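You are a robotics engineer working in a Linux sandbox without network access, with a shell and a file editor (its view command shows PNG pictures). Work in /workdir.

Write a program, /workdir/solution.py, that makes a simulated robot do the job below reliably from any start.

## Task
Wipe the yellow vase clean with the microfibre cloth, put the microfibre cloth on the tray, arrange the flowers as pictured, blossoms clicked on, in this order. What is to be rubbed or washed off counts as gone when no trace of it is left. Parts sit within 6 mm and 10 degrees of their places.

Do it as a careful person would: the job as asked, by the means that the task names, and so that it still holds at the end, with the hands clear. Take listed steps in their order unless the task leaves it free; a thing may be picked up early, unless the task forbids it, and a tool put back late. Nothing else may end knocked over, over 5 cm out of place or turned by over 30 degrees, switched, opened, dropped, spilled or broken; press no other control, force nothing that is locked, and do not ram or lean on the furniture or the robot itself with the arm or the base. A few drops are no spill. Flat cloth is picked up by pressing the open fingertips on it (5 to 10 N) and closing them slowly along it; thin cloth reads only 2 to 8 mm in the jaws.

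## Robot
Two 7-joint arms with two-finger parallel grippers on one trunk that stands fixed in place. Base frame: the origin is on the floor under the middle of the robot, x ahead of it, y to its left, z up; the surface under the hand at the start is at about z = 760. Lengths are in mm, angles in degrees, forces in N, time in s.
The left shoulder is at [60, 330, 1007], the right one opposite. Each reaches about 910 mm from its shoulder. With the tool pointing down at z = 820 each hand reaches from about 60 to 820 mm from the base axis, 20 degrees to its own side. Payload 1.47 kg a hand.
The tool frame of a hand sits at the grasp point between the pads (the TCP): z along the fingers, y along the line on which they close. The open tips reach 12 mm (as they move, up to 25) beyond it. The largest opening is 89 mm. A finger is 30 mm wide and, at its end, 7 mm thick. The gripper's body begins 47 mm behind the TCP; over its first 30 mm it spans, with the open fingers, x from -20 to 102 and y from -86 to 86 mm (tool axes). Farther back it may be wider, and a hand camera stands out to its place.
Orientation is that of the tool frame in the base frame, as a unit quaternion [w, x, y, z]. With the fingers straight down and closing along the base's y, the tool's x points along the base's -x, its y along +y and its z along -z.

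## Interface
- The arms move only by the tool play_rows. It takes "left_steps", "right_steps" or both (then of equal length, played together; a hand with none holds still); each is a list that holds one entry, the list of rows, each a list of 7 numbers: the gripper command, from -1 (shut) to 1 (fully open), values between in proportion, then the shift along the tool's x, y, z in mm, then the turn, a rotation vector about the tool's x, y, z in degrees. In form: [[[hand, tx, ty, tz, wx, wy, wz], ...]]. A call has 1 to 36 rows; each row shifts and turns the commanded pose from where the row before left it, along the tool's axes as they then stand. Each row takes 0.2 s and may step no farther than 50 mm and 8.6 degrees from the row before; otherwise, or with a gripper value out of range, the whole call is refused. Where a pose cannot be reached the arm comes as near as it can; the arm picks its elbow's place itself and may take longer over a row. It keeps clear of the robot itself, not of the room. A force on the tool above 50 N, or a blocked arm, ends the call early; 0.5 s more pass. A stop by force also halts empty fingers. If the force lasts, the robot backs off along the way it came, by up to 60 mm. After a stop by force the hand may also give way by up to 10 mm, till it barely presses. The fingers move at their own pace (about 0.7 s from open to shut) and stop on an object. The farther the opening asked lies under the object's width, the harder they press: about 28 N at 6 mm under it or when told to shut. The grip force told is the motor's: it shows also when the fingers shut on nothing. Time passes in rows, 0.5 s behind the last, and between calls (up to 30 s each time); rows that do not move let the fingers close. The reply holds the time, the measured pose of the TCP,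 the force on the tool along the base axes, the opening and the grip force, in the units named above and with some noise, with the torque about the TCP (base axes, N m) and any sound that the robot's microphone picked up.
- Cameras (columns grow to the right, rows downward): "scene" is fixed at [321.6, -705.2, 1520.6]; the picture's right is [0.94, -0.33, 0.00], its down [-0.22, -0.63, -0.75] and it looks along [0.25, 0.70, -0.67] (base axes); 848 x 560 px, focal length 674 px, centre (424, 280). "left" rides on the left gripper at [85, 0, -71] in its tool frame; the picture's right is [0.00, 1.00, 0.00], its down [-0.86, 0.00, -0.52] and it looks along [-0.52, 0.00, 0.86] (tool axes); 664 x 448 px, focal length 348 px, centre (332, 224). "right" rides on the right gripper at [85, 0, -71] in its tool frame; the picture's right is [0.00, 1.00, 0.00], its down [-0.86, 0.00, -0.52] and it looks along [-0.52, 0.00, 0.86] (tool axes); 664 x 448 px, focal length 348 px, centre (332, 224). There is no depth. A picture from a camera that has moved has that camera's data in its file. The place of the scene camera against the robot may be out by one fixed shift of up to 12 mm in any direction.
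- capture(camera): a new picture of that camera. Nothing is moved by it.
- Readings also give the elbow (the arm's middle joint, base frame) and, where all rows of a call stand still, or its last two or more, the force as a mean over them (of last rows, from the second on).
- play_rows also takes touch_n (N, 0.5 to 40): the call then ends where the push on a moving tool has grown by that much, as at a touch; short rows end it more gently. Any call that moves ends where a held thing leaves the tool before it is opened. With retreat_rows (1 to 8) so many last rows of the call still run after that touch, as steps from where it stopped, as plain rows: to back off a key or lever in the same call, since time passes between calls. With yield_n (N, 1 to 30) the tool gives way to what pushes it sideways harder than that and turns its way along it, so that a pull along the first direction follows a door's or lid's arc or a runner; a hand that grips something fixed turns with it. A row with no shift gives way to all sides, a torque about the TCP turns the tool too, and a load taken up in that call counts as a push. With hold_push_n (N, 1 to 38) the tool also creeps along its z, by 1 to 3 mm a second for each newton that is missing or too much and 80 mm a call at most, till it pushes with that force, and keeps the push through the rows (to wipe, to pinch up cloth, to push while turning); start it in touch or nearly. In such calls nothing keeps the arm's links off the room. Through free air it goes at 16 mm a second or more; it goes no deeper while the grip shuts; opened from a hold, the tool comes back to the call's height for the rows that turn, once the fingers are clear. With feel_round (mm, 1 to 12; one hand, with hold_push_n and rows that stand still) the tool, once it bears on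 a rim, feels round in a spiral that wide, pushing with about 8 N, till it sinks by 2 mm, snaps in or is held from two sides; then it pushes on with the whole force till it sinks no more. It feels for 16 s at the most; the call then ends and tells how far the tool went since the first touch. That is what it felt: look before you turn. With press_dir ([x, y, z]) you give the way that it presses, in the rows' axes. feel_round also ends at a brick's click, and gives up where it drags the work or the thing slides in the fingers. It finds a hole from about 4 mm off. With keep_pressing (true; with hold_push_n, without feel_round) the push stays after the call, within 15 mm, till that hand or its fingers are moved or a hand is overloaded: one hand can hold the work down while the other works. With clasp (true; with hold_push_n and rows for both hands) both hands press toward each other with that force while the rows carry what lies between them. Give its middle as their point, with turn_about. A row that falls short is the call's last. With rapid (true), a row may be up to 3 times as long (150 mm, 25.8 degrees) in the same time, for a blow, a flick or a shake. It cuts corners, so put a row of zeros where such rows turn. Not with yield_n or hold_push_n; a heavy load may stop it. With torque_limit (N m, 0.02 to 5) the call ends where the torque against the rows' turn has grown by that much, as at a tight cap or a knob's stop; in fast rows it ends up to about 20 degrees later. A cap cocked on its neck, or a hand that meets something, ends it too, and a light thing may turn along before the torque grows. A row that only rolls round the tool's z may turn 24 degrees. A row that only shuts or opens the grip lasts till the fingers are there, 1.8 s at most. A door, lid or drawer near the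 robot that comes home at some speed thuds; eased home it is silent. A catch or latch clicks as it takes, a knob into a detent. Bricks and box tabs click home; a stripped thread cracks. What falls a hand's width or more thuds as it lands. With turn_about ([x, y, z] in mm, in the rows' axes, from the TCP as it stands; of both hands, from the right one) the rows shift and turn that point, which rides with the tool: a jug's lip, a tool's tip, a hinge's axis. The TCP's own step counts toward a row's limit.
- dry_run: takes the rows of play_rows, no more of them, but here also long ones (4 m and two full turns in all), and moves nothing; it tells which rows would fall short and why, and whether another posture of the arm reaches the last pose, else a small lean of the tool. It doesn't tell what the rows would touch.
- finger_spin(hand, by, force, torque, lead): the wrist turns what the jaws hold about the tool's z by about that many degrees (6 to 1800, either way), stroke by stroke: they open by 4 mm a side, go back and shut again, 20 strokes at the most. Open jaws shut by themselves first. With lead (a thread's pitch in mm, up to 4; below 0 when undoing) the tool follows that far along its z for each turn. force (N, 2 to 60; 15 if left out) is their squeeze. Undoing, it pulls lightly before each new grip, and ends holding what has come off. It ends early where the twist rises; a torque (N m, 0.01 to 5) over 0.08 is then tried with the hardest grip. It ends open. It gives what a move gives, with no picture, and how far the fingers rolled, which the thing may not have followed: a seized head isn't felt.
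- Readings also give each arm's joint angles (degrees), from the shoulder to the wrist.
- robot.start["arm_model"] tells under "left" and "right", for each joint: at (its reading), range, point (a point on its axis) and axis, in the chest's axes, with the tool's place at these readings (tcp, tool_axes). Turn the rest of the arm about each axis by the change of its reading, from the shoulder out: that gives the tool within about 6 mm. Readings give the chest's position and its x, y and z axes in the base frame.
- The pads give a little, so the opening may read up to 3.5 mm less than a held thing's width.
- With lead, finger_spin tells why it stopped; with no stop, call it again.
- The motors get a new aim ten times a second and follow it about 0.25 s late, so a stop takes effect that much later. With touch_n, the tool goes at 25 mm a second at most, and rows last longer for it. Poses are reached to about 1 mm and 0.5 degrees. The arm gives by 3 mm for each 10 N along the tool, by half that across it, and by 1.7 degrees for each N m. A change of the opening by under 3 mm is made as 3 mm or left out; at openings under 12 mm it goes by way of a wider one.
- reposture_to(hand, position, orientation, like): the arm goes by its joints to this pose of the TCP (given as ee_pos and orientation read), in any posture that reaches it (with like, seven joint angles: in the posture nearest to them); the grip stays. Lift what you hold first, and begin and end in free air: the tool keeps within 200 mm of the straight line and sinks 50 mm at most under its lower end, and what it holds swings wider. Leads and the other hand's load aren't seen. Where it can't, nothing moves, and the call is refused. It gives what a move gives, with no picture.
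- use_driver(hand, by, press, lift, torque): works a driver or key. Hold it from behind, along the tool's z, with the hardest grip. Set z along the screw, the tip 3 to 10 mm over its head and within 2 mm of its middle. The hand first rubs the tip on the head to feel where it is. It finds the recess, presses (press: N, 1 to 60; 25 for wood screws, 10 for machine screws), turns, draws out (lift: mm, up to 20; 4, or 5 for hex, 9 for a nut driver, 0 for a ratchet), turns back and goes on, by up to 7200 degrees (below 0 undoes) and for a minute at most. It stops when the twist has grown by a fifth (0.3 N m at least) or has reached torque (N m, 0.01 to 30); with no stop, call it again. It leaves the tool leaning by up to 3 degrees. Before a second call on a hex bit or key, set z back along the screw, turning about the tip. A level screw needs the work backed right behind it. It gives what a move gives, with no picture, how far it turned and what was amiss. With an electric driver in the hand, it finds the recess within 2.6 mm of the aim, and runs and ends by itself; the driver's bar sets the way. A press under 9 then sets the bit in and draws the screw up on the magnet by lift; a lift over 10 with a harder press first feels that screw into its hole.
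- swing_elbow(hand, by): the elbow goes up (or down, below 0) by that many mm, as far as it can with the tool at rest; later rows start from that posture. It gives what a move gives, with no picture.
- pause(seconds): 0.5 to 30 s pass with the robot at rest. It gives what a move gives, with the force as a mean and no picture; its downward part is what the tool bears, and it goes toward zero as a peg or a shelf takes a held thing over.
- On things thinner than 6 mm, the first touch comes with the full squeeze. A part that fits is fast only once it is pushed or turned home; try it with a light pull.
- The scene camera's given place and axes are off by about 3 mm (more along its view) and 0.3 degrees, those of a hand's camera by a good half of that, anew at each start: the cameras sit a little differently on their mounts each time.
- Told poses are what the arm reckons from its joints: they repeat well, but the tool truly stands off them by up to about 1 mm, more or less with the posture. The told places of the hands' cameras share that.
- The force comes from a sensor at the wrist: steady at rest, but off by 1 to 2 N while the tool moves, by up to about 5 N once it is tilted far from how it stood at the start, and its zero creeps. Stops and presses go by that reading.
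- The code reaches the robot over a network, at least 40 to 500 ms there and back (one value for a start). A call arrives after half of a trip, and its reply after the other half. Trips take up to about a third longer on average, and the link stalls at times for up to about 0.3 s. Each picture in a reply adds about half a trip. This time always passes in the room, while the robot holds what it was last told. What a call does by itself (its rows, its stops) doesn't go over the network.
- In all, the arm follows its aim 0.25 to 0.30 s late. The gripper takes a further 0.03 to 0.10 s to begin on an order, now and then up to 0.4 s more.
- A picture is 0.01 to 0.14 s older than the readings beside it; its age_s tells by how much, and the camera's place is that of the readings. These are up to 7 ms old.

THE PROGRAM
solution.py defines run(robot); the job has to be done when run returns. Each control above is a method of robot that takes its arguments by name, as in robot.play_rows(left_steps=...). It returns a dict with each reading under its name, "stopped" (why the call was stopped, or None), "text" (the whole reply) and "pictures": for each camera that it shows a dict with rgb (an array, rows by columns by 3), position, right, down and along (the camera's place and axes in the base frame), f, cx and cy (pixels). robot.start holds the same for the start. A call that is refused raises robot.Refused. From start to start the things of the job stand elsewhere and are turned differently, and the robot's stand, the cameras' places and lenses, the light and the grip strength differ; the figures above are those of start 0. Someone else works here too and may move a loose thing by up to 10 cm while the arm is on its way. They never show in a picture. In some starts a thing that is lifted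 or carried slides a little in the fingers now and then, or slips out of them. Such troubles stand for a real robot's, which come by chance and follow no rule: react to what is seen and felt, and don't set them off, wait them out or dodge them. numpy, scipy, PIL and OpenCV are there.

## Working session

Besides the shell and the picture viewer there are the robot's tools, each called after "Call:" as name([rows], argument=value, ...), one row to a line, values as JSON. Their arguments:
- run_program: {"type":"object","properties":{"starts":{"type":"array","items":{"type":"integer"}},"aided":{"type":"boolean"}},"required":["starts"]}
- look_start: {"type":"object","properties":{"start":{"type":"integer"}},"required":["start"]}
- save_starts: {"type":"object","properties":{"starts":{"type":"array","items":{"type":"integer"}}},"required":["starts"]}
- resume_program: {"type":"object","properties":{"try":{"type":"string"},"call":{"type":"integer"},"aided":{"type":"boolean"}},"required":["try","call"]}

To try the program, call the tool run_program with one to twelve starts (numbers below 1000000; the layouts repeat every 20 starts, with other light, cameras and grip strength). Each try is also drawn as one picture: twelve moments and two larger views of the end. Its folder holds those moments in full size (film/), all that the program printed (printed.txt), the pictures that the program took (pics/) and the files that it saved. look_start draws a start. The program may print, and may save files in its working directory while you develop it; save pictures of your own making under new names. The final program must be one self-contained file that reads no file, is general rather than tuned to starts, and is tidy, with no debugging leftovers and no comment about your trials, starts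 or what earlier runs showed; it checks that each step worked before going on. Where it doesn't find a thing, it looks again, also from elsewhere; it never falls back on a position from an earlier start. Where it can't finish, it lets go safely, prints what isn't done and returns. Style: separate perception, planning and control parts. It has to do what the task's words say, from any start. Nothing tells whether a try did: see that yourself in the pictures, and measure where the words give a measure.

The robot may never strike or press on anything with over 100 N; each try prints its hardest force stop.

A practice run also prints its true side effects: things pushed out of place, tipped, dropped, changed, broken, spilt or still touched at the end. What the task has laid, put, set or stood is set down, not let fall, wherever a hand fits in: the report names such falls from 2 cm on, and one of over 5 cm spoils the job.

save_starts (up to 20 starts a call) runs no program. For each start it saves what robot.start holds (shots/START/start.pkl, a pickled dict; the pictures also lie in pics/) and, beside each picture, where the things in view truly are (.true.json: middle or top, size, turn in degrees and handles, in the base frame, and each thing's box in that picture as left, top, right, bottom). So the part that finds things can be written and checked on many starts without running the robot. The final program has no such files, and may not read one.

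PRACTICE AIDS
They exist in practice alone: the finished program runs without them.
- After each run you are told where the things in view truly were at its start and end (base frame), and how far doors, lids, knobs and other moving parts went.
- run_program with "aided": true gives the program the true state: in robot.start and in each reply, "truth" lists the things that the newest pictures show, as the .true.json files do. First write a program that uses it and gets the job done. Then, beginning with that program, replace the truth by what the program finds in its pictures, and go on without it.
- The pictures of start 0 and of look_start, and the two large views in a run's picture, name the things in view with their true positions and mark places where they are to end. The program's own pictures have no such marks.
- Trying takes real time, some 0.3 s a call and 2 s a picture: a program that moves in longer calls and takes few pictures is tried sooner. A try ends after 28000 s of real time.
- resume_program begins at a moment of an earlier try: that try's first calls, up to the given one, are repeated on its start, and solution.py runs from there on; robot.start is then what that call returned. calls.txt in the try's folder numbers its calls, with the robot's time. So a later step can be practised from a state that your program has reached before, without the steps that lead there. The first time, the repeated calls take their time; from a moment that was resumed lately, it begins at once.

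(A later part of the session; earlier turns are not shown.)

View /workdir/v/m.png

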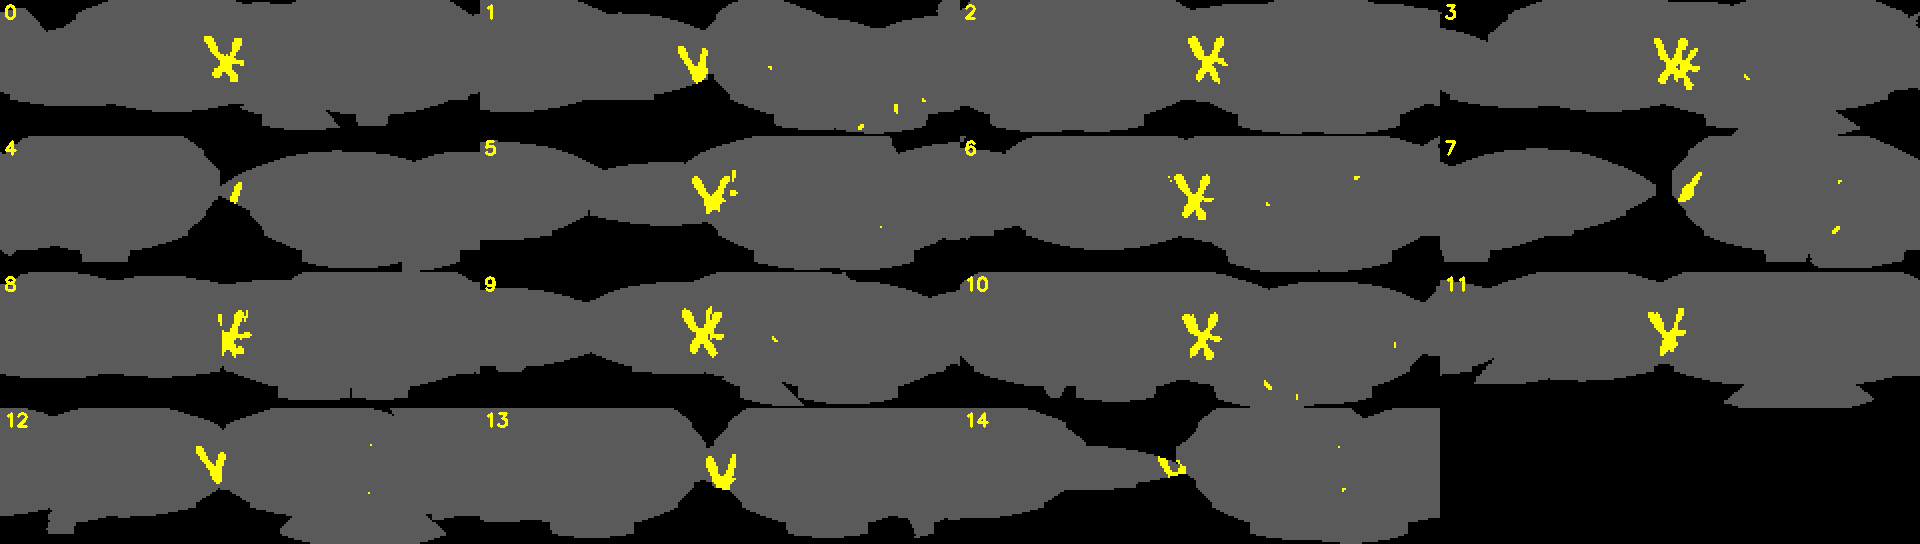

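```bash
cd /workdir; ls; ls src dev runs; wc -l src/*; cat src/a_head.py src/b_shapes.py
```

```text
dev
pics
runs
shots
solution.py
src
start0
v
dev:
all.py
am.py
base0.py
dbg.py
ds.py
e1.py
e10.py
e2.py
e3.py
e4.py
e5.py
e6.py
e7.py
e8.py
e9.py
kin0.py
mock0.py
mont.py
p1.py
p2.py
p3.py
p4.py
p5.py
pv.py
s1.py
t1.py
t2.py
t3.py
t4.py
t5.py
vt.py
w1.py

runs:
002_start0
003_start16
004_start16
005_start16
006_start16
007_start16
008_start16
009_start16
010_start16
011_start1
011_start2
011_start3
012_start3
013_start3
014_start16
015_start16
016_start20
016_start24
016_start25
016_start26
016_start29
016_start30
016_start31
016_start32
016_start33
016_start34
016_start35
016_start39

src:
a_head.py
b_shapes.py
c_see.py
d_plan.py
f_arm.py
  136 src/a_head.py
   83 src/b_shapes.py
  487 src/c_see.py
  218 src/d_plan.py
  103 src/f_arm.py
 1027 total
"""Wipe the yellow vase, put the cloth on the tray and build the oleander posy.

The file has four parts: the shapes of the things and of the robot, perception
(pictures to poses), planning (poses to joint angles and paths) and control
(moves, skills and the job). Lengths are in mm, angles in degrees, forces in N.
A pose is a 4 x 4 matrix in the base frame; most functions take stacks of them.
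"""
import copy
import itertools
import math
from dataclasses import dataclass, field, replace

import cv2
import numpy as np
from scipy import ndimage
from scipy.optimize import least_squares
from scipy.sparse import csgraph
from scipy.spatial.transform import Rotation


class Trouble(Exception):
    """A step did not work out; the caller may look again and retry."""


# =============================================================================
# Geometry
# =============================================================================
X, Y, Z = np.eye(3)


def norm(v):
    return np.linalg.norm(v, axis=-1)


def unit(v):
    v = np.asarray(v, float)
    return v / np.maximum(norm(v), 1e-9)[..., None]


def dot(a, b):
    return np.sum(np.multiply(a, b), axis=-1)


def heading(azimuth, elevation=0.0):
    """Unit vectors with the given azimuth and elevation."""
    a, e = np.broadcast_arrays(np.radians(azimuth), np.radians(elevation))
    return np.stack([np.cos(a) * np.cos(e), np.sin(a) * np.cos(e), np.sin(e)], -1)


def azimuth_of(v):
    return np.degrees(np.arctan2(v[..., 1], v[..., 0]))


def angle_between(a, b):
    return np.degrees(np.arccos(np.clip(dot(unit(a), unit(b)), -1, 1)))


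def wrap(angle, period=360.0):
    return (angle + period / 2) % period - period / 2


def pose(position=(0, 0, 0), axes=np.eye(3)):
    position, axes = np.asarray(position, float), np.asarray(axes, float)
    out = np.zeros(np.broadcast_shapes(position.shape[:-1], axes.shape[:-2]) + (4, 4))
    out[..., :3, :3], out[..., :3, 3], out[..., 3, 3] = axes, position, 1.0
    return out


def turn(axis, angle):
    """Poses turned about an axis through the origin."""
    vector = np.radians(np.asarray(angle, float))[..., None] * unit(axis)
    axes = Rotation.from_rotvec(vector.reshape(-1, 3)).as_matrix()
    return pose(axes=axes.reshape(vector.shape[:-1] + (3, 3)))


def frame(position, z, x=None):
    """Poses with the given z axis and with x as near as can be to the given one."""
    z = unit(z)
    if x is None:
        x = np.where(np.abs(z[..., 2:]) > 0.8, X, Z)
    y = unit(np.cross(z, x))
    return pose(position, np.stack(np.broadcast_arrays(np.cross(y, z), y, z), -1))


def origin(t):
    return t[..., :3, 3]


def axis_of(t, index=2):
    return t[..., :3, index]


def inverse(t):
    axes = np.swapaxes(t[..., :3, :3], -1, -2)
    return pose(-np.einsum("...ij,...j->...i", axes, origin(t)), axes)


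def carry(t, points):
    """Points given in the frames t, in the base frame."""
    points = np.asarray(points, float)
    if points.ndim == 1:
        return t[..., :3, :3] @ points + origin(t)
    return points @ np.swapaxes(t[..., :3, :3], -1, -2) + origin(t)[..., None, :]


def shifted(t, offset):
    """The poses moved by an offset along the base axes."""
    return pose(offset) @ t


def backed(t, distance):
    """Tool poses drawn back along their fingers."""
    return t @ pose(-np.multiply.outer(distance, Z))


def turn_between(a, b):
    """Rotation vector from pose a to pose b, in a's axes."""
    return Rotation.from_matrix(a[:3, :3].T @ b[:3, :3]).as_rotvec(degrees=True)


def blend(a, b, count):
    """Poses in equal steps along the straight way from a to b, both included."""
    share = np.linspace(0, 1, count + 1)[:, None]
    axes = a[:3, :3] @ Rotation.from_rotvec(share * turn_between(a, b), degrees=True).as_matrix()
    return pose(origin(a) + share * (origin(b) - origin(a)), axes)


def grid(*values):
    """All combinations of the values, as one flat array for each of them."""
    return [g.ravel().astype(float) for g in np.meshgrid(*values, indexing="ij")]


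def ring(radius, height, count=16):
    return radius * heading(np.arange(count) * 360.0 / count) + height * Z


# =============================================================================
# Shapes of the things and of the hand
# =============================================================================
TABLE_Z = 760.0

VASE_HEIGHTS = (0, 10, 25, 45, 60, 75, 90, 105, 120, 130, 144)
VASE_RADII = (28, 38, 47, 51.5, 50, 46, 40, 34, 31, 31.5, 36)
VASE_RIM_WIDTH = 71.0

HOLDER_SEAT = 122.0          # height of the seated holder's underside in the vase
HOLDER_TUBE_WIDTH = 13.0
# Mouths of the five tubes in the holder's frame, the middle one first; z points out.
HOLDER_MOUTHS = frame(
    np.vstack([56.0 * Z, ring(25.5, 33.7, 4)]),
    np.vstack([Z, heading(np.arange(4) * 90.0, 70.0)]))

# A sprig's frame sits at the end of its stem, with z toward the peg.
SPRIG_LENGTH = 118.0
SPRIG_SINKS = 30.0
BUD_TOP, BUD_WIDTH = 111.0, 11.0

# A blossom's frame sits at the mouth of its tube, with z toward the petals and x to a petal's tip.
PETAL = np.array([(4.6, 0, 17), (6.1, 4.4, 16), (9.1, 7.5, 17.3), (12.8, 7.9, 20), (16.1, 5, 21.4), (18.1, 0, 22.8),
                  (15.8, -3.8, 23.5), (12, -6.8, 24), (7.5, -7.3, 22.5), (5.1, -4.6, 18)])
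PETAL_HEIGHT = 22.0
PEG_SINKS = 7.0

# The frames of the stand, the tray and the leaflet sit on the table, with x away from their front.
STAND_SIZE = np.array([240.0, 220.0, 12.0])
STAND_SOCKETS = np.array([(90, 70, 40), (90, 0, 40), (90, -70, 40), (32, 35, 40), (32, -35, 40)], float)
STAND_PEGS = np.array([(-32, 71, 22), (-32, 19, 22), (-32, -34, 22), (-88, 71, 22), (-88, 19, 22)], float)
TRAY_SIZE, TRAY_RIM = np.array([363.0, 270.0, 5.0]), 30.0
LEAFLET_FACE = np.array([(-94, -210, 3), (-94, 210, 3), (38, 210, 265), (38, -210, 265)], float)
CLOTH_HEIGHT, CLOTH_RADIUS = 25.0, 62.0
BOTTLE_RADIUS, BOTTLE_HEIGHT = 38.0, 246.0

FULL_OPENING = 88.8
FINGER_BALLS = 23
CAMERA_IN_TOOL = pose([85.0, 0.0, -71.0], np.array(
    [[0, 1, 0], [-0.8552, 0, -0.5183], [-0.5183, 0, 0.8552]]).T)


def finger_reach(opening):
    """How far the fingertips stand beyond the TCP."""
    return float(np.interp(opening, (0, 12, 30, 55, 72, 89), (24, 25, 24.5, 22, 18.5, 12)))


def hand_balls(opening):
    """Balls (x, y, z, radius) that fill the hand, in the tool frame; the fingers come first."""
    half, tip = opening / 2, finger_reach(opening)
    knuckle = np.array([0, np.interp(opening, (0, 30, 55, 89), (43, 56, 66, 76)),
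                        np.interp(opening, (0, 30, 55, 89), (-45, -47, -53, -66)), 13])
    hinge = np.array([0, half + 11, tip - 44, 13])
    finger = [(x, half + 3.3, tip - z, 3.3) for x in (-12.3, -6, 0, 6, 12.3) for z in (3.3, 9)]
    finger += [(x, half + 6.3, tip - z, 6.5) for x in (-9.3, 0, 9.3) for z in (18, 27, 36)]
    finger += [hinge + (x, 0, 0, -3) for x in (-7, 7)] + [(hinge + knuckle) / 2, knuckle]
    body = [(3, y, z, r) for y in (-27, 0, 27) for z, r in ((-68, 33), (-100, 37), (-130, 39))]
    camera = [(92, 0, -82, 27), (65, 0, -105, 15), (-46, 0, -92, 24), (-46, 0, -110, 24)]
    wrist = [(0, 0, -165, 50), (0, 45, -165, 20), (0, 0, -210, 55), (0, 0, -250, 58)]
    finger = np.array(finger, float)
    return np.vstack([finger, finger * (1, -1, 1, 1), body, camera, wrist])


def ball_pieces(balls):
    """Convex pieces around balls, given as rows of a centre and a radius."""
    corners = 1.08 * np.vstack([ring(1.0, 0.0, 8), ring(0.7, 0.7, 6), ring(0.7, -0.7, 6), Z, -Z])
    return [ball[:3] + ball[3] * corners for ball in balls]


def finger_pieces(opening):
    """Convex pieces that cover the fingers as the hand's camera sees them, in the tool frame."""
    half, tip = opening / 2, finger_reach(opening)
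    hinge, _, knuckle = ball_pieces(hand_balls(opening)[FINGER_BALLS - 3:FINGER_BALLS])
    pieces = [np.stack(grid((-15.5, 15.5), (half - 0.7, half + thick), (tip - start, tip - end)), 1)
              for thick, start, end in ((7.5, -0.5, 15), (13.5, 12, 50))]
    pieces.append(np.vstack([hinge, knuckle]))
    return pieces + [piece * (1, -1, 1) for piece in pieces]


def vase_radius(height):
    return np.interp(height, VASE_HEIGHTS, VASE_RADII)
```

```bash
cd /workdir; cat src/c_see.py
```

```text
# =============================================================================
# Perception: pictures, colours and the fitting of shapes
# =============================================================================
def ramp(values, low, high):
    return np.clip((values - low) / (high - low), 0, 1)


def colour_map(name, logs):
    """How much each pixel looks like the named colour; a step of 1 is a clear edge.

    Lamps and daylight change the warmth of a surface, but hardly its tint.
    """
    red, blue, light = logs[..., 0] - logs[..., 1], logs[..., 2] - logs[..., 1], logs.mean(2)
    tint, warmth = 0.85 * red + 0.5 * blue, 0.5 * red - 0.85 * blue
    green = ramp(tint, -0.14, -0.5)
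    plain = ramp(np.abs(tint + 0.05), 0.3, 0.15) * ramp(light, 3.7, 4.2)

    def above_usual(values):
        usual = np.median(values[::4, ::4][plain[::4, ::4] > 0.5 * plain.max()])
        return plain * np.maximum(values - usual + 0.7, 0)

    makers = {
        "green": lambda: green,
        "leaf": lambda: green * ramp(warmth, 0.0, 0.14),
        "holder": lambda: green * ramp(warmth, 0.3, 0.15),
        "cloth": lambda: ramp(red, -0.7, -0.9) * ramp(blue, 0.0, -0.1),
        "pink": lambda: ramp(np.minimum(tint, red + 0.7 * blue), 0.06, 0.28),
        "blue": lambda: ramp(blue, 0.2, 0.5),
        "stain": lambda: ramp(tint + 0.5 * blue - ndimage.median_filter(tint + 0.5 * blue, 15), 0.02, 0.2),
        "gold": lambda: ramp(warmth, 0.25, 0.7) * ramp(red, 0.0, 0.15),
        "light": lambda: 1.5 * light,
        "shade": lambda: 3.5 * light,
        "white": lambda: above_usual(2 * light - 5 * warmth + 12 * tint),
        "yellow": lambda: above_usual(1.5 * light + 2 * warmth - 12 * tint),
        "wood": lambda: above_usual(7 * np.minimum(warmth, 0.4) + 6 * tint + 0.5 * light),
        "pale": lambda: above_usual(1.5 * light - 5 * warmth),
    }
    return makers[name]().astype(np.float32)


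class View:
    """A picture with its camera; what the given convex pieces cover counts as unseen."""

    def __init__(self, picture, pieces):
        self.position, self.focal = np.array(picture["position"], float), float(picture["f"])
        self.axes = unit([picture["right"], picture["down"], picture["along"]])
        lens = np.array([[self.focal, 0, picture["cx"] - 0.5], [0, self.focal, picture["cy"] - 0.5], [0, 0, 1]])
        self.matrix = lens @ np.hstack([self.axes, -self.axes @ self.position[:, None]])
        self.logs = np.log(cv2.GaussianBlur(picture["rgb"].astype(np.float32), (0, 0), 0.7) + 8)
        self.hidden, self.maps, self.masked = np.zeros(self.logs.shape[:2], np.uint8), {}, {}
        for piece in pieces:
            self._hide(piece)

    def _hide(self, points):
        pixels, depths = self.project(points)
        if (depths > 20).sum() > 2:
            cv2.fillConvexPoly(self.hidden, cv2.convexHull(pixels[depths > 20].round().astype(np.int32)), 1)

    def without(self, pieces):
        """The same view with what the convex pieces cover unseen too."""
        view = copy.copy(self)
        view.hidden, view.masked = self.hidden.copy(), {}
        for piece in pieces:
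            view._hide(piece)
        return view

    def project(self, points):
        """Pixels and depths of points."""
        scaled = points @ self.matrix[:, :3].T + self.matrix[:, 3]
        return scaled[..., :2] / np.maximum(scaled[..., 2:], 1), scaled[..., 2]

    def frames(self, points, margin=0.0):
        """Whether the points lie in the picture, or within so many mm of it."""
        pixels, depths = self.project(points)
        half = np.array(self.hidden.shape[::-1]) / 2
        excess = (np.abs(pixels - half) - half).max(-1)
        return (depths > 20) & (excess * depths < margin * self.focal)

    def sample(self, colour, places, points):
        """The colour map at the points of a thing at each of the places; NaN where unseen."""
        if colour not in self.maps:
            self.maps[colour] = colour_map(colour, self.logs)
        if colour not in self.masked:
            self.masked[colour] = np.where(self.hidden, np.float32("nan"), self.maps[colour])
        matrices = (self.matrix @ places).astype(np.float32)
        across, down, depth = (matrices[:, i, :3] @ points.T.astype(np.float32) + matrices[:, i, 3:]
                               for i in range(3))
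        scale = 1 / np.maximum(depth, 1)
        return cv2.remap(self.masked[colour], across * scale, down * scale, cv2.INTER_LINEAR,
                         borderValue=float("nan"))

    def outline(self, place, pieces, covers, width):
        """Points just inside and outside the joint outline of convex pieces, in the thing's frame."""
        hulls, rims = [], []
        for piece in [*pieces, *covers]:
            pixels = self.project(carry(place, piece))[0]
            order = cv2.convexHull(pixels.astype(np.float32), returnPoints=False)[:, 0]
            order = np.append(order, order[0])
            sides = np.diff(pixels[order], axis=0)
            normals = unit(sides[:, ::-1] * (1, -1))
            hulls.append((normals, dot(normals, pixels[order[:-1]])))
            run = np.append(0, np.cumsum(norm(sides)))
            stops = np.arange(0.5, int(np.clip(run[-1] / 3, 6, 70))) * run[-1] / int(np.clip(run[-1] / 3, 6, 70))
            points = np.stack([np.interp(stops, run, c) for c in piece[order].T], 1)
            rims.append((points, normals[np.searchsorted(run, stops) - 1]))
        inner, outer = [], []
        for own, (points, normals) in enumerate(rims[:len(pieces)]):
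            pixels, depths = self.project(carry(place, points))
            free = np.ones(len(points), bool)
            for other, (facing, offsets) in enumerate(hulls):
                if other != own:
                    free &= ((pixels + width * normals) @ facing.T - offsets).max(1) > 0.5 * width
            steps = (normals * (width * depths / self.focal)[:, None]) @ self.axes[:2] @ place[:3, :3]
            inner.append((points - steps)[free])
            outer.append((points + steps)[free])
        return np.vstack([*inner, pieces[0][:1]]), np.vstack([*outer, pieces[0][:1]])


@dataclass
class Cue:
    """Points of a thing that show more of a colour than their partners, or than a half."""
    colour: str
    inner: np.ndarray
    outer: np.ndarray = None
    weight: float = 1.0
    either_way: bool = False


@dataclass
class Look:
    """How a thing shows in pictures: by the outline of its convex pieces and by further cues."""
    colour: str
    pieces: list
    cues: list = field(default_factory=list)
    covers: list = field(default_factory=list)
    reach: float = 60.0
    edge: float = 0.0  # how much any step in brightness along the outline counts

    def cues_in(self, view, place, width):
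        inner, outer = view.outline(place, self.pieces, self.covers, width)
        cues = [Cue(self.colour, inner, outer), Cue("shade", inner, outer, self.edge, True)]
        return [cue for cue in cues + self.cues if cue.weight]


def agreement(views, cues, places, reach=60.0):
    """How well each of the places agrees with the views, up to about 0.7; cues has a list for each view."""
    total, weight = np.zeros(len(places)), np.full(len(places), 1e-6)
    for view, listed in zip(views, cues):
        shown = np.flatnonzero(view.frames(origin(places), reach))
        for cue in listed:
            weight += 0.2 * cue.weight / len(views)
            for part in (shown[i:i + 20000] for i in range(0, len(shown), 20000)):
                steps = view.sample(cue.colour, places[part], cue.inner)
                if cue.outer is None:
                    steps = 2 * steps - 1
                else:
                    steps = steps - view.sample(cue.colour, places[part], cue.outer)
                if cue.either_way:
                    steps = np.abs(steps) - 0.1
                known = np.isfinite(steps)
                total[part] += cue.weight * np.tanh(1.2 * np.where(known, steps, 0)).mean(1)
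                weight[part] += cue.weight * (0.1 + 0.9 * known.mean(1))
    return total / weight


def nudges(changes):
    """Poses for rows of a shift and a rotation vector."""
    return pose(changes[..., :3], Rotation.from_rotvec(changes[..., 3:], degrees=True).as_matrix())


def fit(views, look, place, spread, pivot=0.0, stiffness=0.01, widths=(3, 3, 2, 2, 1.5, 1.5, 1, 1, 1, 1)):
    """The pose near the given one that agrees best with the views, and that agreement.

    spread tells how far the pose may be off: shifts and turns along its own axes,
    about the point at pivot on its z axis. Widths are the cues' sizes in pixels, round by round.
    """
    views = [view for view in views if view.frames(carry(place, pivot * Z), look.reach)]
    if not views:
        return place, 0.0
    random = np.random.default_rng(0)
    spread = np.array(spread, float)
    before, after = place @ pose(pivot * Z), pose(-pivot * Z)
    mean, scatter = np.zeros(6), np.eye(6)
    for width in widths:
        cues = [look.cues_in(view, before @ nudges(mean * spread) @ after, width) for view in views]
        trials = random.multivariate_normal(mean, scatter, 150) * (spread > 0)
        scores = agreement(views, cues, before @ nudges(trials * spread) @ after, np.inf)
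        best = trials[np.argsort(stiffness * dot(trials, trials) - scores)[:15]]
        scatter = 0.3 * scatter + 0.7 * (best - mean).T @ (best - mean) / len(best)
        mean = best.mean(0)
    place = before @ nudges(mean * spread) @ after
    cues = [look.cues_in(view, place, 1.5) for view in views]
    return place, float(agreement(views, cues, place[None], np.inf)[0])


def leading(places, scores, count, apart, points=np.zeros((1, 3))):
    """Indices of the best places whose given points keep apart."""
    order, chosen = np.argsort(-scores)[:4000], []
    spots = carry(places[order], points)
    while len(order) and len(chosen) < count:
        chosen.append(order[0])
        distances = norm(spots - spots[0]).mean(1)
        order, spots = order[distances > apart], spots[distances > apart]
    return chosen


def search(views, cues, places, count, apart, reach=60.0, **options):
    """The best of many places, by cues that are alike in all views."""
    scores = agreement(views, [cues] * len(views), places, reach)
    return places[leading(places, scores, count, apart, **options)]


# =============================================================================
# Perception: how the things look
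# =============================================================================
def rod(radius, low, high):
    return np.vstack([ring(radius, low), ring(radius, high)])


def along(*heights):
    return np.multiply.outer(np.array(heights, float), Z)


def slab(size, low, high):
    return np.stack(grid((-size[0] / 2, size[0] / 2), (-size[1] / 2, size[1] / 2), (low, high)), 1)


def border(corners, width, count=8):
    """Points within and beyond the sides of a flat, upright-cornered outline."""
    share = np.linspace(0.1, 0.9, count)[:, None]
    inner, outer = [], []
    for a, b in zip(corners, np.roll(corners, 1, 0)):
        out = width * unit((a + b) / 2 - corners.mean(0))
        inner.append(a + share * (b - a) - out)
        outer.append(a + share * (b - a) + out)
    return np.vstack(inner), np.vstack(outer)


def top_corners(size):
    return np.array([(-1, -1, 2), (-1, 1, 2), (1, 1, 2), (1, -1, 2)]) * size / 2


def hole_cue(mouths, radius, weight, depth=0.0):
    """Dark holes in lighter rings."""
    return Cue("light", carry(mouths, ring(radius, 0.0, 8)).reshape(-1, 3),
               carry(mouths, ring(0.3 * radius, -depth, 8)).reshape(-1, 3), weight)


def blossom_look(colour, edge):
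    centre = Cue("gold", ring(1.2, 17.7, 8), ring(5.5, 17.7, 8), 0.35)
    return Look(colour, [TUBE, *carry(turn(Z, np.arange(5) * 72.0), PETAL)], [centre], reach=15, edge=edge)


TUBE = rod(6, 0, 17)
STEM = rod(2.25, 0, 52)
BUD = np.vstack([ring(2.5, 93), rod(BUD_WIDTH / 2, 99, BUD_TOP)])
PEG = rod(2.8, BUD_TOP, SPRIG_LENGTH)
LEAVES = np.vstack([ring(2.5, 44), ring(14, 62), ring(18, 80), ring(17, 97)])
SPRIG_BODY = Cue("green", np.vstack([along(5, 15, 25, 35, 45, 55, 65, 75, 85, 102, 108, 114),
                                    ring(5, 64, 4), ring(6, 74, 4)]), weight=0.6)
SPRIG_LOOK = Look("green", [STEM, BUD, PEG], [SPRIG_BODY], [LEAVES])
BLOSSOM_LOOKS = {"pink": blossom_look("pink", 0.0), "white": blossom_look("white", 0.6)}
HOLDER_LOOK = Look("green", [rod(38, 21, 25), rod(28, 0, 21), *carry(HOLDER_MOUTHS, rod(6.2, -25, 0))],
                   [hole_cue(HOLDER_MOUTHS, 4.8, 1.0, 1.5),
                    Cue("light", ring(28.5, 25, 24), ring(24.5, 25, 24), 0.3)], reach=20)
VASE_LOOK = Look("yellow", [np.vstack([ring(r, h, 32) for r, h in zip(VASE_RADII[i:j], VASE_HEIGHTS[i:j])])
                            for i, j in ((0, 7), (6, 9), (8, 11))], reach=20)
STAND_LOOK = Look("wood", [slab(STAND_SIZE, 0, STAND_SIZE[2])], [hole_cue(pose(STAND_SOCKETS), 7, 0.6)], reach=100)
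TRAY_LOOK = Look("pale", [slab(TRAY_SIZE, 0, TRAY_SIZE[2])] + [
    slab(size, 0, TRAY_RIM) + (x, y, 0) for size, x, y in (
        ((4, TRAY_SIZE[1]), -179.5, 0), ((4, TRAY_SIZE[1]), 179.5, 0), ((TRAY_SIZE[0], 4), 0, 133))], reach=150)
LEAFLET_LOOK = Look("pale", [LEAFLET_FACE], reach=200)
BOTTLE_LOOK = Look("blue", [rod(BOTTLE_RADIUS - 3, 8, 130)], reach=40)
FLAT = (1, 1, 0, 0, 0, 1)


# =============================================================================
# Perception: finding the things
# =============================================================================
def spots(step, around=None, radius=150.0):
    """Points at the table's height, all over the reach of the arms or around a point."""
    if around is None:
        return np.stack(grid(np.arange(120, 1050, step), np.arange(-700, 560, step), [TABLE_Z]), 1)
    span = np.arange(-radius, radius + 1, step)
    return np.stack(grid(span + around[0], span + around[1], [TABLE_Z]), 1)


def turned(points, turns):
    """Every one of the turns at every one of the points."""
    return (pose(points)[:, None] @ turns).reshape(-1, 4, 4)


def coloured(views, colour, points, least):
    """Those of the points that show the colour in most views."""
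    return points[agreement(views, [[Cue(colour, np.zeros((1, 3)))]] * len(views), pose(points), 0.0) > least]


def best_fit(views, look, places, spread, **options):
    """The best fit from several starts, and its agreement."""
    return max((fit(views, look, place, spread, **options) for place in places),
               key=lambda found: found[1], default=(None, 0.0))


def find_flat(views, look, corners, yaws):
    """A board, tray or sheet with the given corners."""
    cue = Cue(look.colour, *border(corners, 18))
    starts = search(views, [cue], turned(spots(22), turn(Z, yaws)), 3, 60, look.reach, points=corners)
    place, score = best_fit(views, look, starts, np.multiply(FLAT, (14, 14, 0, 0, 0, 6)),
                            widths=(12, 10, 8, 6, 5, 4, 3, 2, 2, 1.5), stiffness=0.002)
    return place, score


def find_stand(views):
    place, _ = find_flat(views, STAND_LOOK, top_corners(STAND_SIZE), np.arange(0, 90, 10))
    return best_fit(views, STAND_LOOK, place @ turn(Z, np.arange(4) * 90.0), (6, 6, 0, 0, 0, 2))


def find_tray(views):
    place, _ = find_flat(views, TRAY_LOOK, top_corners(TRAY_SIZE), np.arange(0, 180, 10))
    return best_fit(views, TRAY_LOOK, place @ turn(Z, (0, 180)), (5, 5, 0, 0, 0, 1.5))


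def find_leaflet(views):
    return find_flat(views, LEAFLET_LOOK, LEAFLET_FACE, np.arange(-60, 61, 10))


def find_bottle(views):
    starts = search(views, [Cue("blue", rod(20, 20, 110))], pose(spots(15)), 1, 50)
    return best_fit(views, BOTTLE_LOOK, starts, (12, 12, 0, 0, 0, 0), widths=(8, 6, 4, 3, 2, 2))


def find_cloth(views):
    """The middle of the cloth on the table, and how large it is against the folded one."""
    points = coloured(views, "cloth", spots(5) + 20 * Z, 0.0)
    if len(points) < 10:
        return None, 0.0
    points = points[norm(points - np.median(points, 0)) < 2.2 * CLOTH_RADIUS]
    return points.mean(0) - 20 * Z, len(points) * 25 / (2 * CLOTH_RADIUS) ** 2


def find_vase(views, around=None):
    cues = [Cue("yellow", ring(28, 55, 12), ring(85, 10, 12)), Cue("yellow", ring(15, 95, 12), ring(85, 40, 12))]
    starts = search(views, cues, pose(spots(10, around)), 5, 40, 20.0)
    place, _ = best_fit(views, VASE_LOOK, starts, (12, 12, 0, 0, 0, 0), widths=(10, 8, 6, 4, 3, 2), stiffness=0.002)
    return fit(views, VASE_LOOK, place, (2, 2, 0, 0, 0, 0), widths=(2, 2, 1.5, 1.5, 1.5))


def find_table(views):
    """The table's front right corner, with the top along its x and y."""
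    front, side = np.outer(np.arange(30, 800, 30), Y), np.outer(np.arange(20, 330, 20), X)

    def edges(width):
        return [Cue("light", front + (width + 10) * X, front - width * X),
                Cue("light", side + width * Y, side - width * Y, 0.5)]

    corners = spots(20)
    place = search(views, edges(22), turned(corners[corners[:, 0] < 500], turn(Z, np.arange(-15, 16, 3))), 1, 1, 400)
    dx, dy, yaw = grid(np.arange(-24, 25, 3), np.arange(-24, 25, 3), np.arange(-3, 3.1, 0.5))
    return search(views, edges(5), place @ pose(np.outer(dx, X) + np.outer(dy, Y)) @ turn(Z, yaw), 1, 1, 400)[0]


@dataclass
class Ground:
    """The poses of what stands about on the table."""
    table: np.ndarray
    stand: np.ndarray
    tray: np.ndarray
    leaflet: np.ndarray
    bottle: np.ndarray

    @classmethod
    def find(cls, views):
        found = {"stand": find_stand(views), "tray": find_tray(views),
                 "leaflet": find_leaflet(views), "spray bottle": find_bottle(views)}
        for name, (_, score) in found.items():
            if score < (0.08 if name == "spray bottle" else 0.25):
                raise Trouble(f"the {name} is not seen")
        return cls(find_table(views), *(place for place, _ in found.values()))

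    def height(self, points, margin=0.0):
        """The height of the surface under the points, with the stand and the tray grown by a margin."""
        heights = np.full(np.shape(points)[:-1], TABLE_Z)
        for place, size in ((self.tray, TRAY_SIZE), (self.stand, STAND_SIZE)):
            inside = (np.abs(carry(inverse(place), points))[..., :2] < size[:2] / 2 + margin).all(-1)
            heights = np.where(inside, TABLE_Z + size[2], heights)
        return heights

    def open_spots(self, step, around=None, radius=150.0, margin=-15.0):
        """Points on the surfaces where a loose thing may lie; near an edge on both levels."""
        points = spots(step, around, radius)
        by_leaflet = carry(inverse(self.leaflet), points)
        points = points[(carry(inverse(self.table), points)[:, :2].min(1) > margin) & (points[:, 0] < 860)
                        & ((by_leaflet[:, 0] < LEAFLET_FACE[0, 0] - margin)
                           | (np.abs(by_leaflet[:, 1]) > LEAFLET_FACE[1, 1] + margin))]
        levels = [points * (1, 1, 0) + np.outer(self.height(points, edge), Z) for edge in (-20, 20)]
        return np.unique(np.vstack(levels), axis=0)


def find_holder(views, points):
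    """The holder, upright or leaning, with its underside near one of the points."""
    points = coloured(views, "green", points + 25 * Z, 0.0) - 25 * Z
    starts = search(views, [Cue("holder", ring(32, 25), ring(46, 20))], pose(points), 2, 30, 0.0)
    rough = replace(HOLDER_LOOK, cues=[])
    place, _ = best_fit(views, rough, starts, (5, 5, 6, 12, 12, 0), pivot=25, widths=(5, 4, 3, 3, 2, 2))
    if place is None:
        return None, 0.0
    leans = np.vstack([[np.eye(4)], turn(heading(np.arange(0, 360, 45)), 12)])
    variants = place @ pose(25 * Z) @ leans[:, None] @ turn(Z, np.arange(0, 90, 10)) @ pose(-25 * Z)
    starts = search(views, HOLDER_LOOK.cues, variants.reshape(-1, 4, 4), 4, 6, points=origin(HOLDER_MOUTHS))
    return best_fit(views, HOLDER_LOOK, starts, (2, 2, 3, 7, 7, 6), pivot=25)


def one_by_one(views, look, find_best, count, least):
    """Up to so many things, the clearest first; each is blanked out before the next is looked for."""
    found = []
    while len(found) < count:
        place, score = find_best(views)
        if score < least:
            break
        found.append((place, score))
        views = blanked(views, look, [place])
    return found


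def blanked(views, look, places):
    """The views without the things at those places."""
    pieces = [carry(place, piece + 2 * unit(piece - piece.mean(0)) + 2 * unit(piece * (1, 1, 0)))
              for place in places for piece in (*look.pieces, *look.covers)]
    return [view.without(pieces) for view in views]


def find_sprigs(views, points, count):
    """Up to so many sprigs that stand or lie with their leaves over one of the points."""
    line = along(5, 15, 25, 35, 104, 112)
    cues = [SPRIG_BODY, Cue("green", np.vstack([line, line]), np.vstack([line + 10 * Y, line - 10 * Y]))]
    kinds = []
    for height, elevation, step in ((14, 8, 10), (28, 22, 10), (20, -19, 10), (64, 85, 60)):
        ways = frame(np.zeros(3), heading(np.arange(0, 360, step), elevation)) @ pose(-65 * Z)
        places = turned(coloured(views, "green", points + height * Z, 0.0), ways)
        kinds.append(places[np.argsort(-agreement(views, [cues] * len(views), places))[:1500]])

    def best(views):
        starts = np.vstack([search(views, cues, places, 2, 15, points=along(0, 118)) for places in kinds])
        starts = search(views, cues, starts, 6, 5, points=along(0, 118))
        return best_fit(views, SPRIG_LOOK, starts, (5, 3, 4, 5, 7, 0), pivot=60)

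    return one_by_one(views, SPRIG_LOOK, best, count, 0.2)


def find_blossoms(views, colour, points, count):
    """Up to so many blossoms of that colour that stand or lie at one of the points."""
    look = BLOSSOM_LOOKS[colour]
    upright = turn(Z, np.arange(0, 72, 12))
    tipped = frame(10.5 * Z, heading(np.arange(0, 360, 15), 21), Z) @ pose(-14 * Z)
    blob = [Cue(colour, np.vstack([ring(5, 14, 8), ring(10, 18, 8)]), ring(25, 12)),
            Cue("gold", ring(1.2, 16, 8), ring(6.5, 16, 8), 0.5)]
    shape = [Cue(colour, np.vstack([ring(3, 3, 6), ring(3, 9, 6)]), np.vstack([ring(13, 3, 6), ring(9, -7, 6)])),
             Cue(colour, ring(13.5, 21.5, 15), ring(21, 24, 15)), *look.cues]
    places = pose(coloured(views, colour, points + 15 * Z, 0.1) - 15 * Z)

    def best(views):
        found = []
        for middle in origin(search(views, blob, places, 2 if colour == "pink" else 5, 15, 0.0)):
            near = points[norm(points - middle) < 13]
            for ways, tries, spread in ((upright, 1, (2.5, 2.5, 2, 3, 3, 14)), (tipped, 2, (2, 3, 3, 8, 4, 16))):
                starts = search(views, shape, turned(near, ways), tries, 7, 0.0, points=along(0, 22))
                found.append(best_fit(views, look, starts, spread, pivot=15))
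        return max(found, key=lambda pair: pair[1], default=(None, 0.0))

    return one_by_one(views, look, best, count, 0.2)


def find_mark(views, vase):
    """Azimuths and heights of the spots of the vase's wall that are marked, and a test for being seen."""
    azimuths, heights = grid(np.arange(0, 360, 1.5), np.arange(24, 126, 1.5))
    points = vase_radius(heights)[:, None] * heading(azimuths) + np.outer(heights, Z)
    slope = np.degrees(np.arctan((vase_radius(heights - 6) - vase_radius(heights + 6)) / 12))
    stain, best = np.zeros(len(points)), np.full(len(points), 0.25)
    for view in views:
        sight = view.position - carry(vase, points)
        at_rim = points + sight * ((VASE_HEIGHTS[-1] - heights) / sight[:, 2])[:, None]
        facing = dot(unit(sight), heading(azimuths, slope)) * (norm(at_rim[:, :2]) > VASE_RADII[-1] + 4)
        values = view.sample("stain", vase[None], points)[0]
        better = (facing > best) & np.isfinite(values)
        stain[better], best[better] = values[better], facing[better]
    marked = stain > 0.5
    return azimuths[marked], heights[marked], best > 0.25
```

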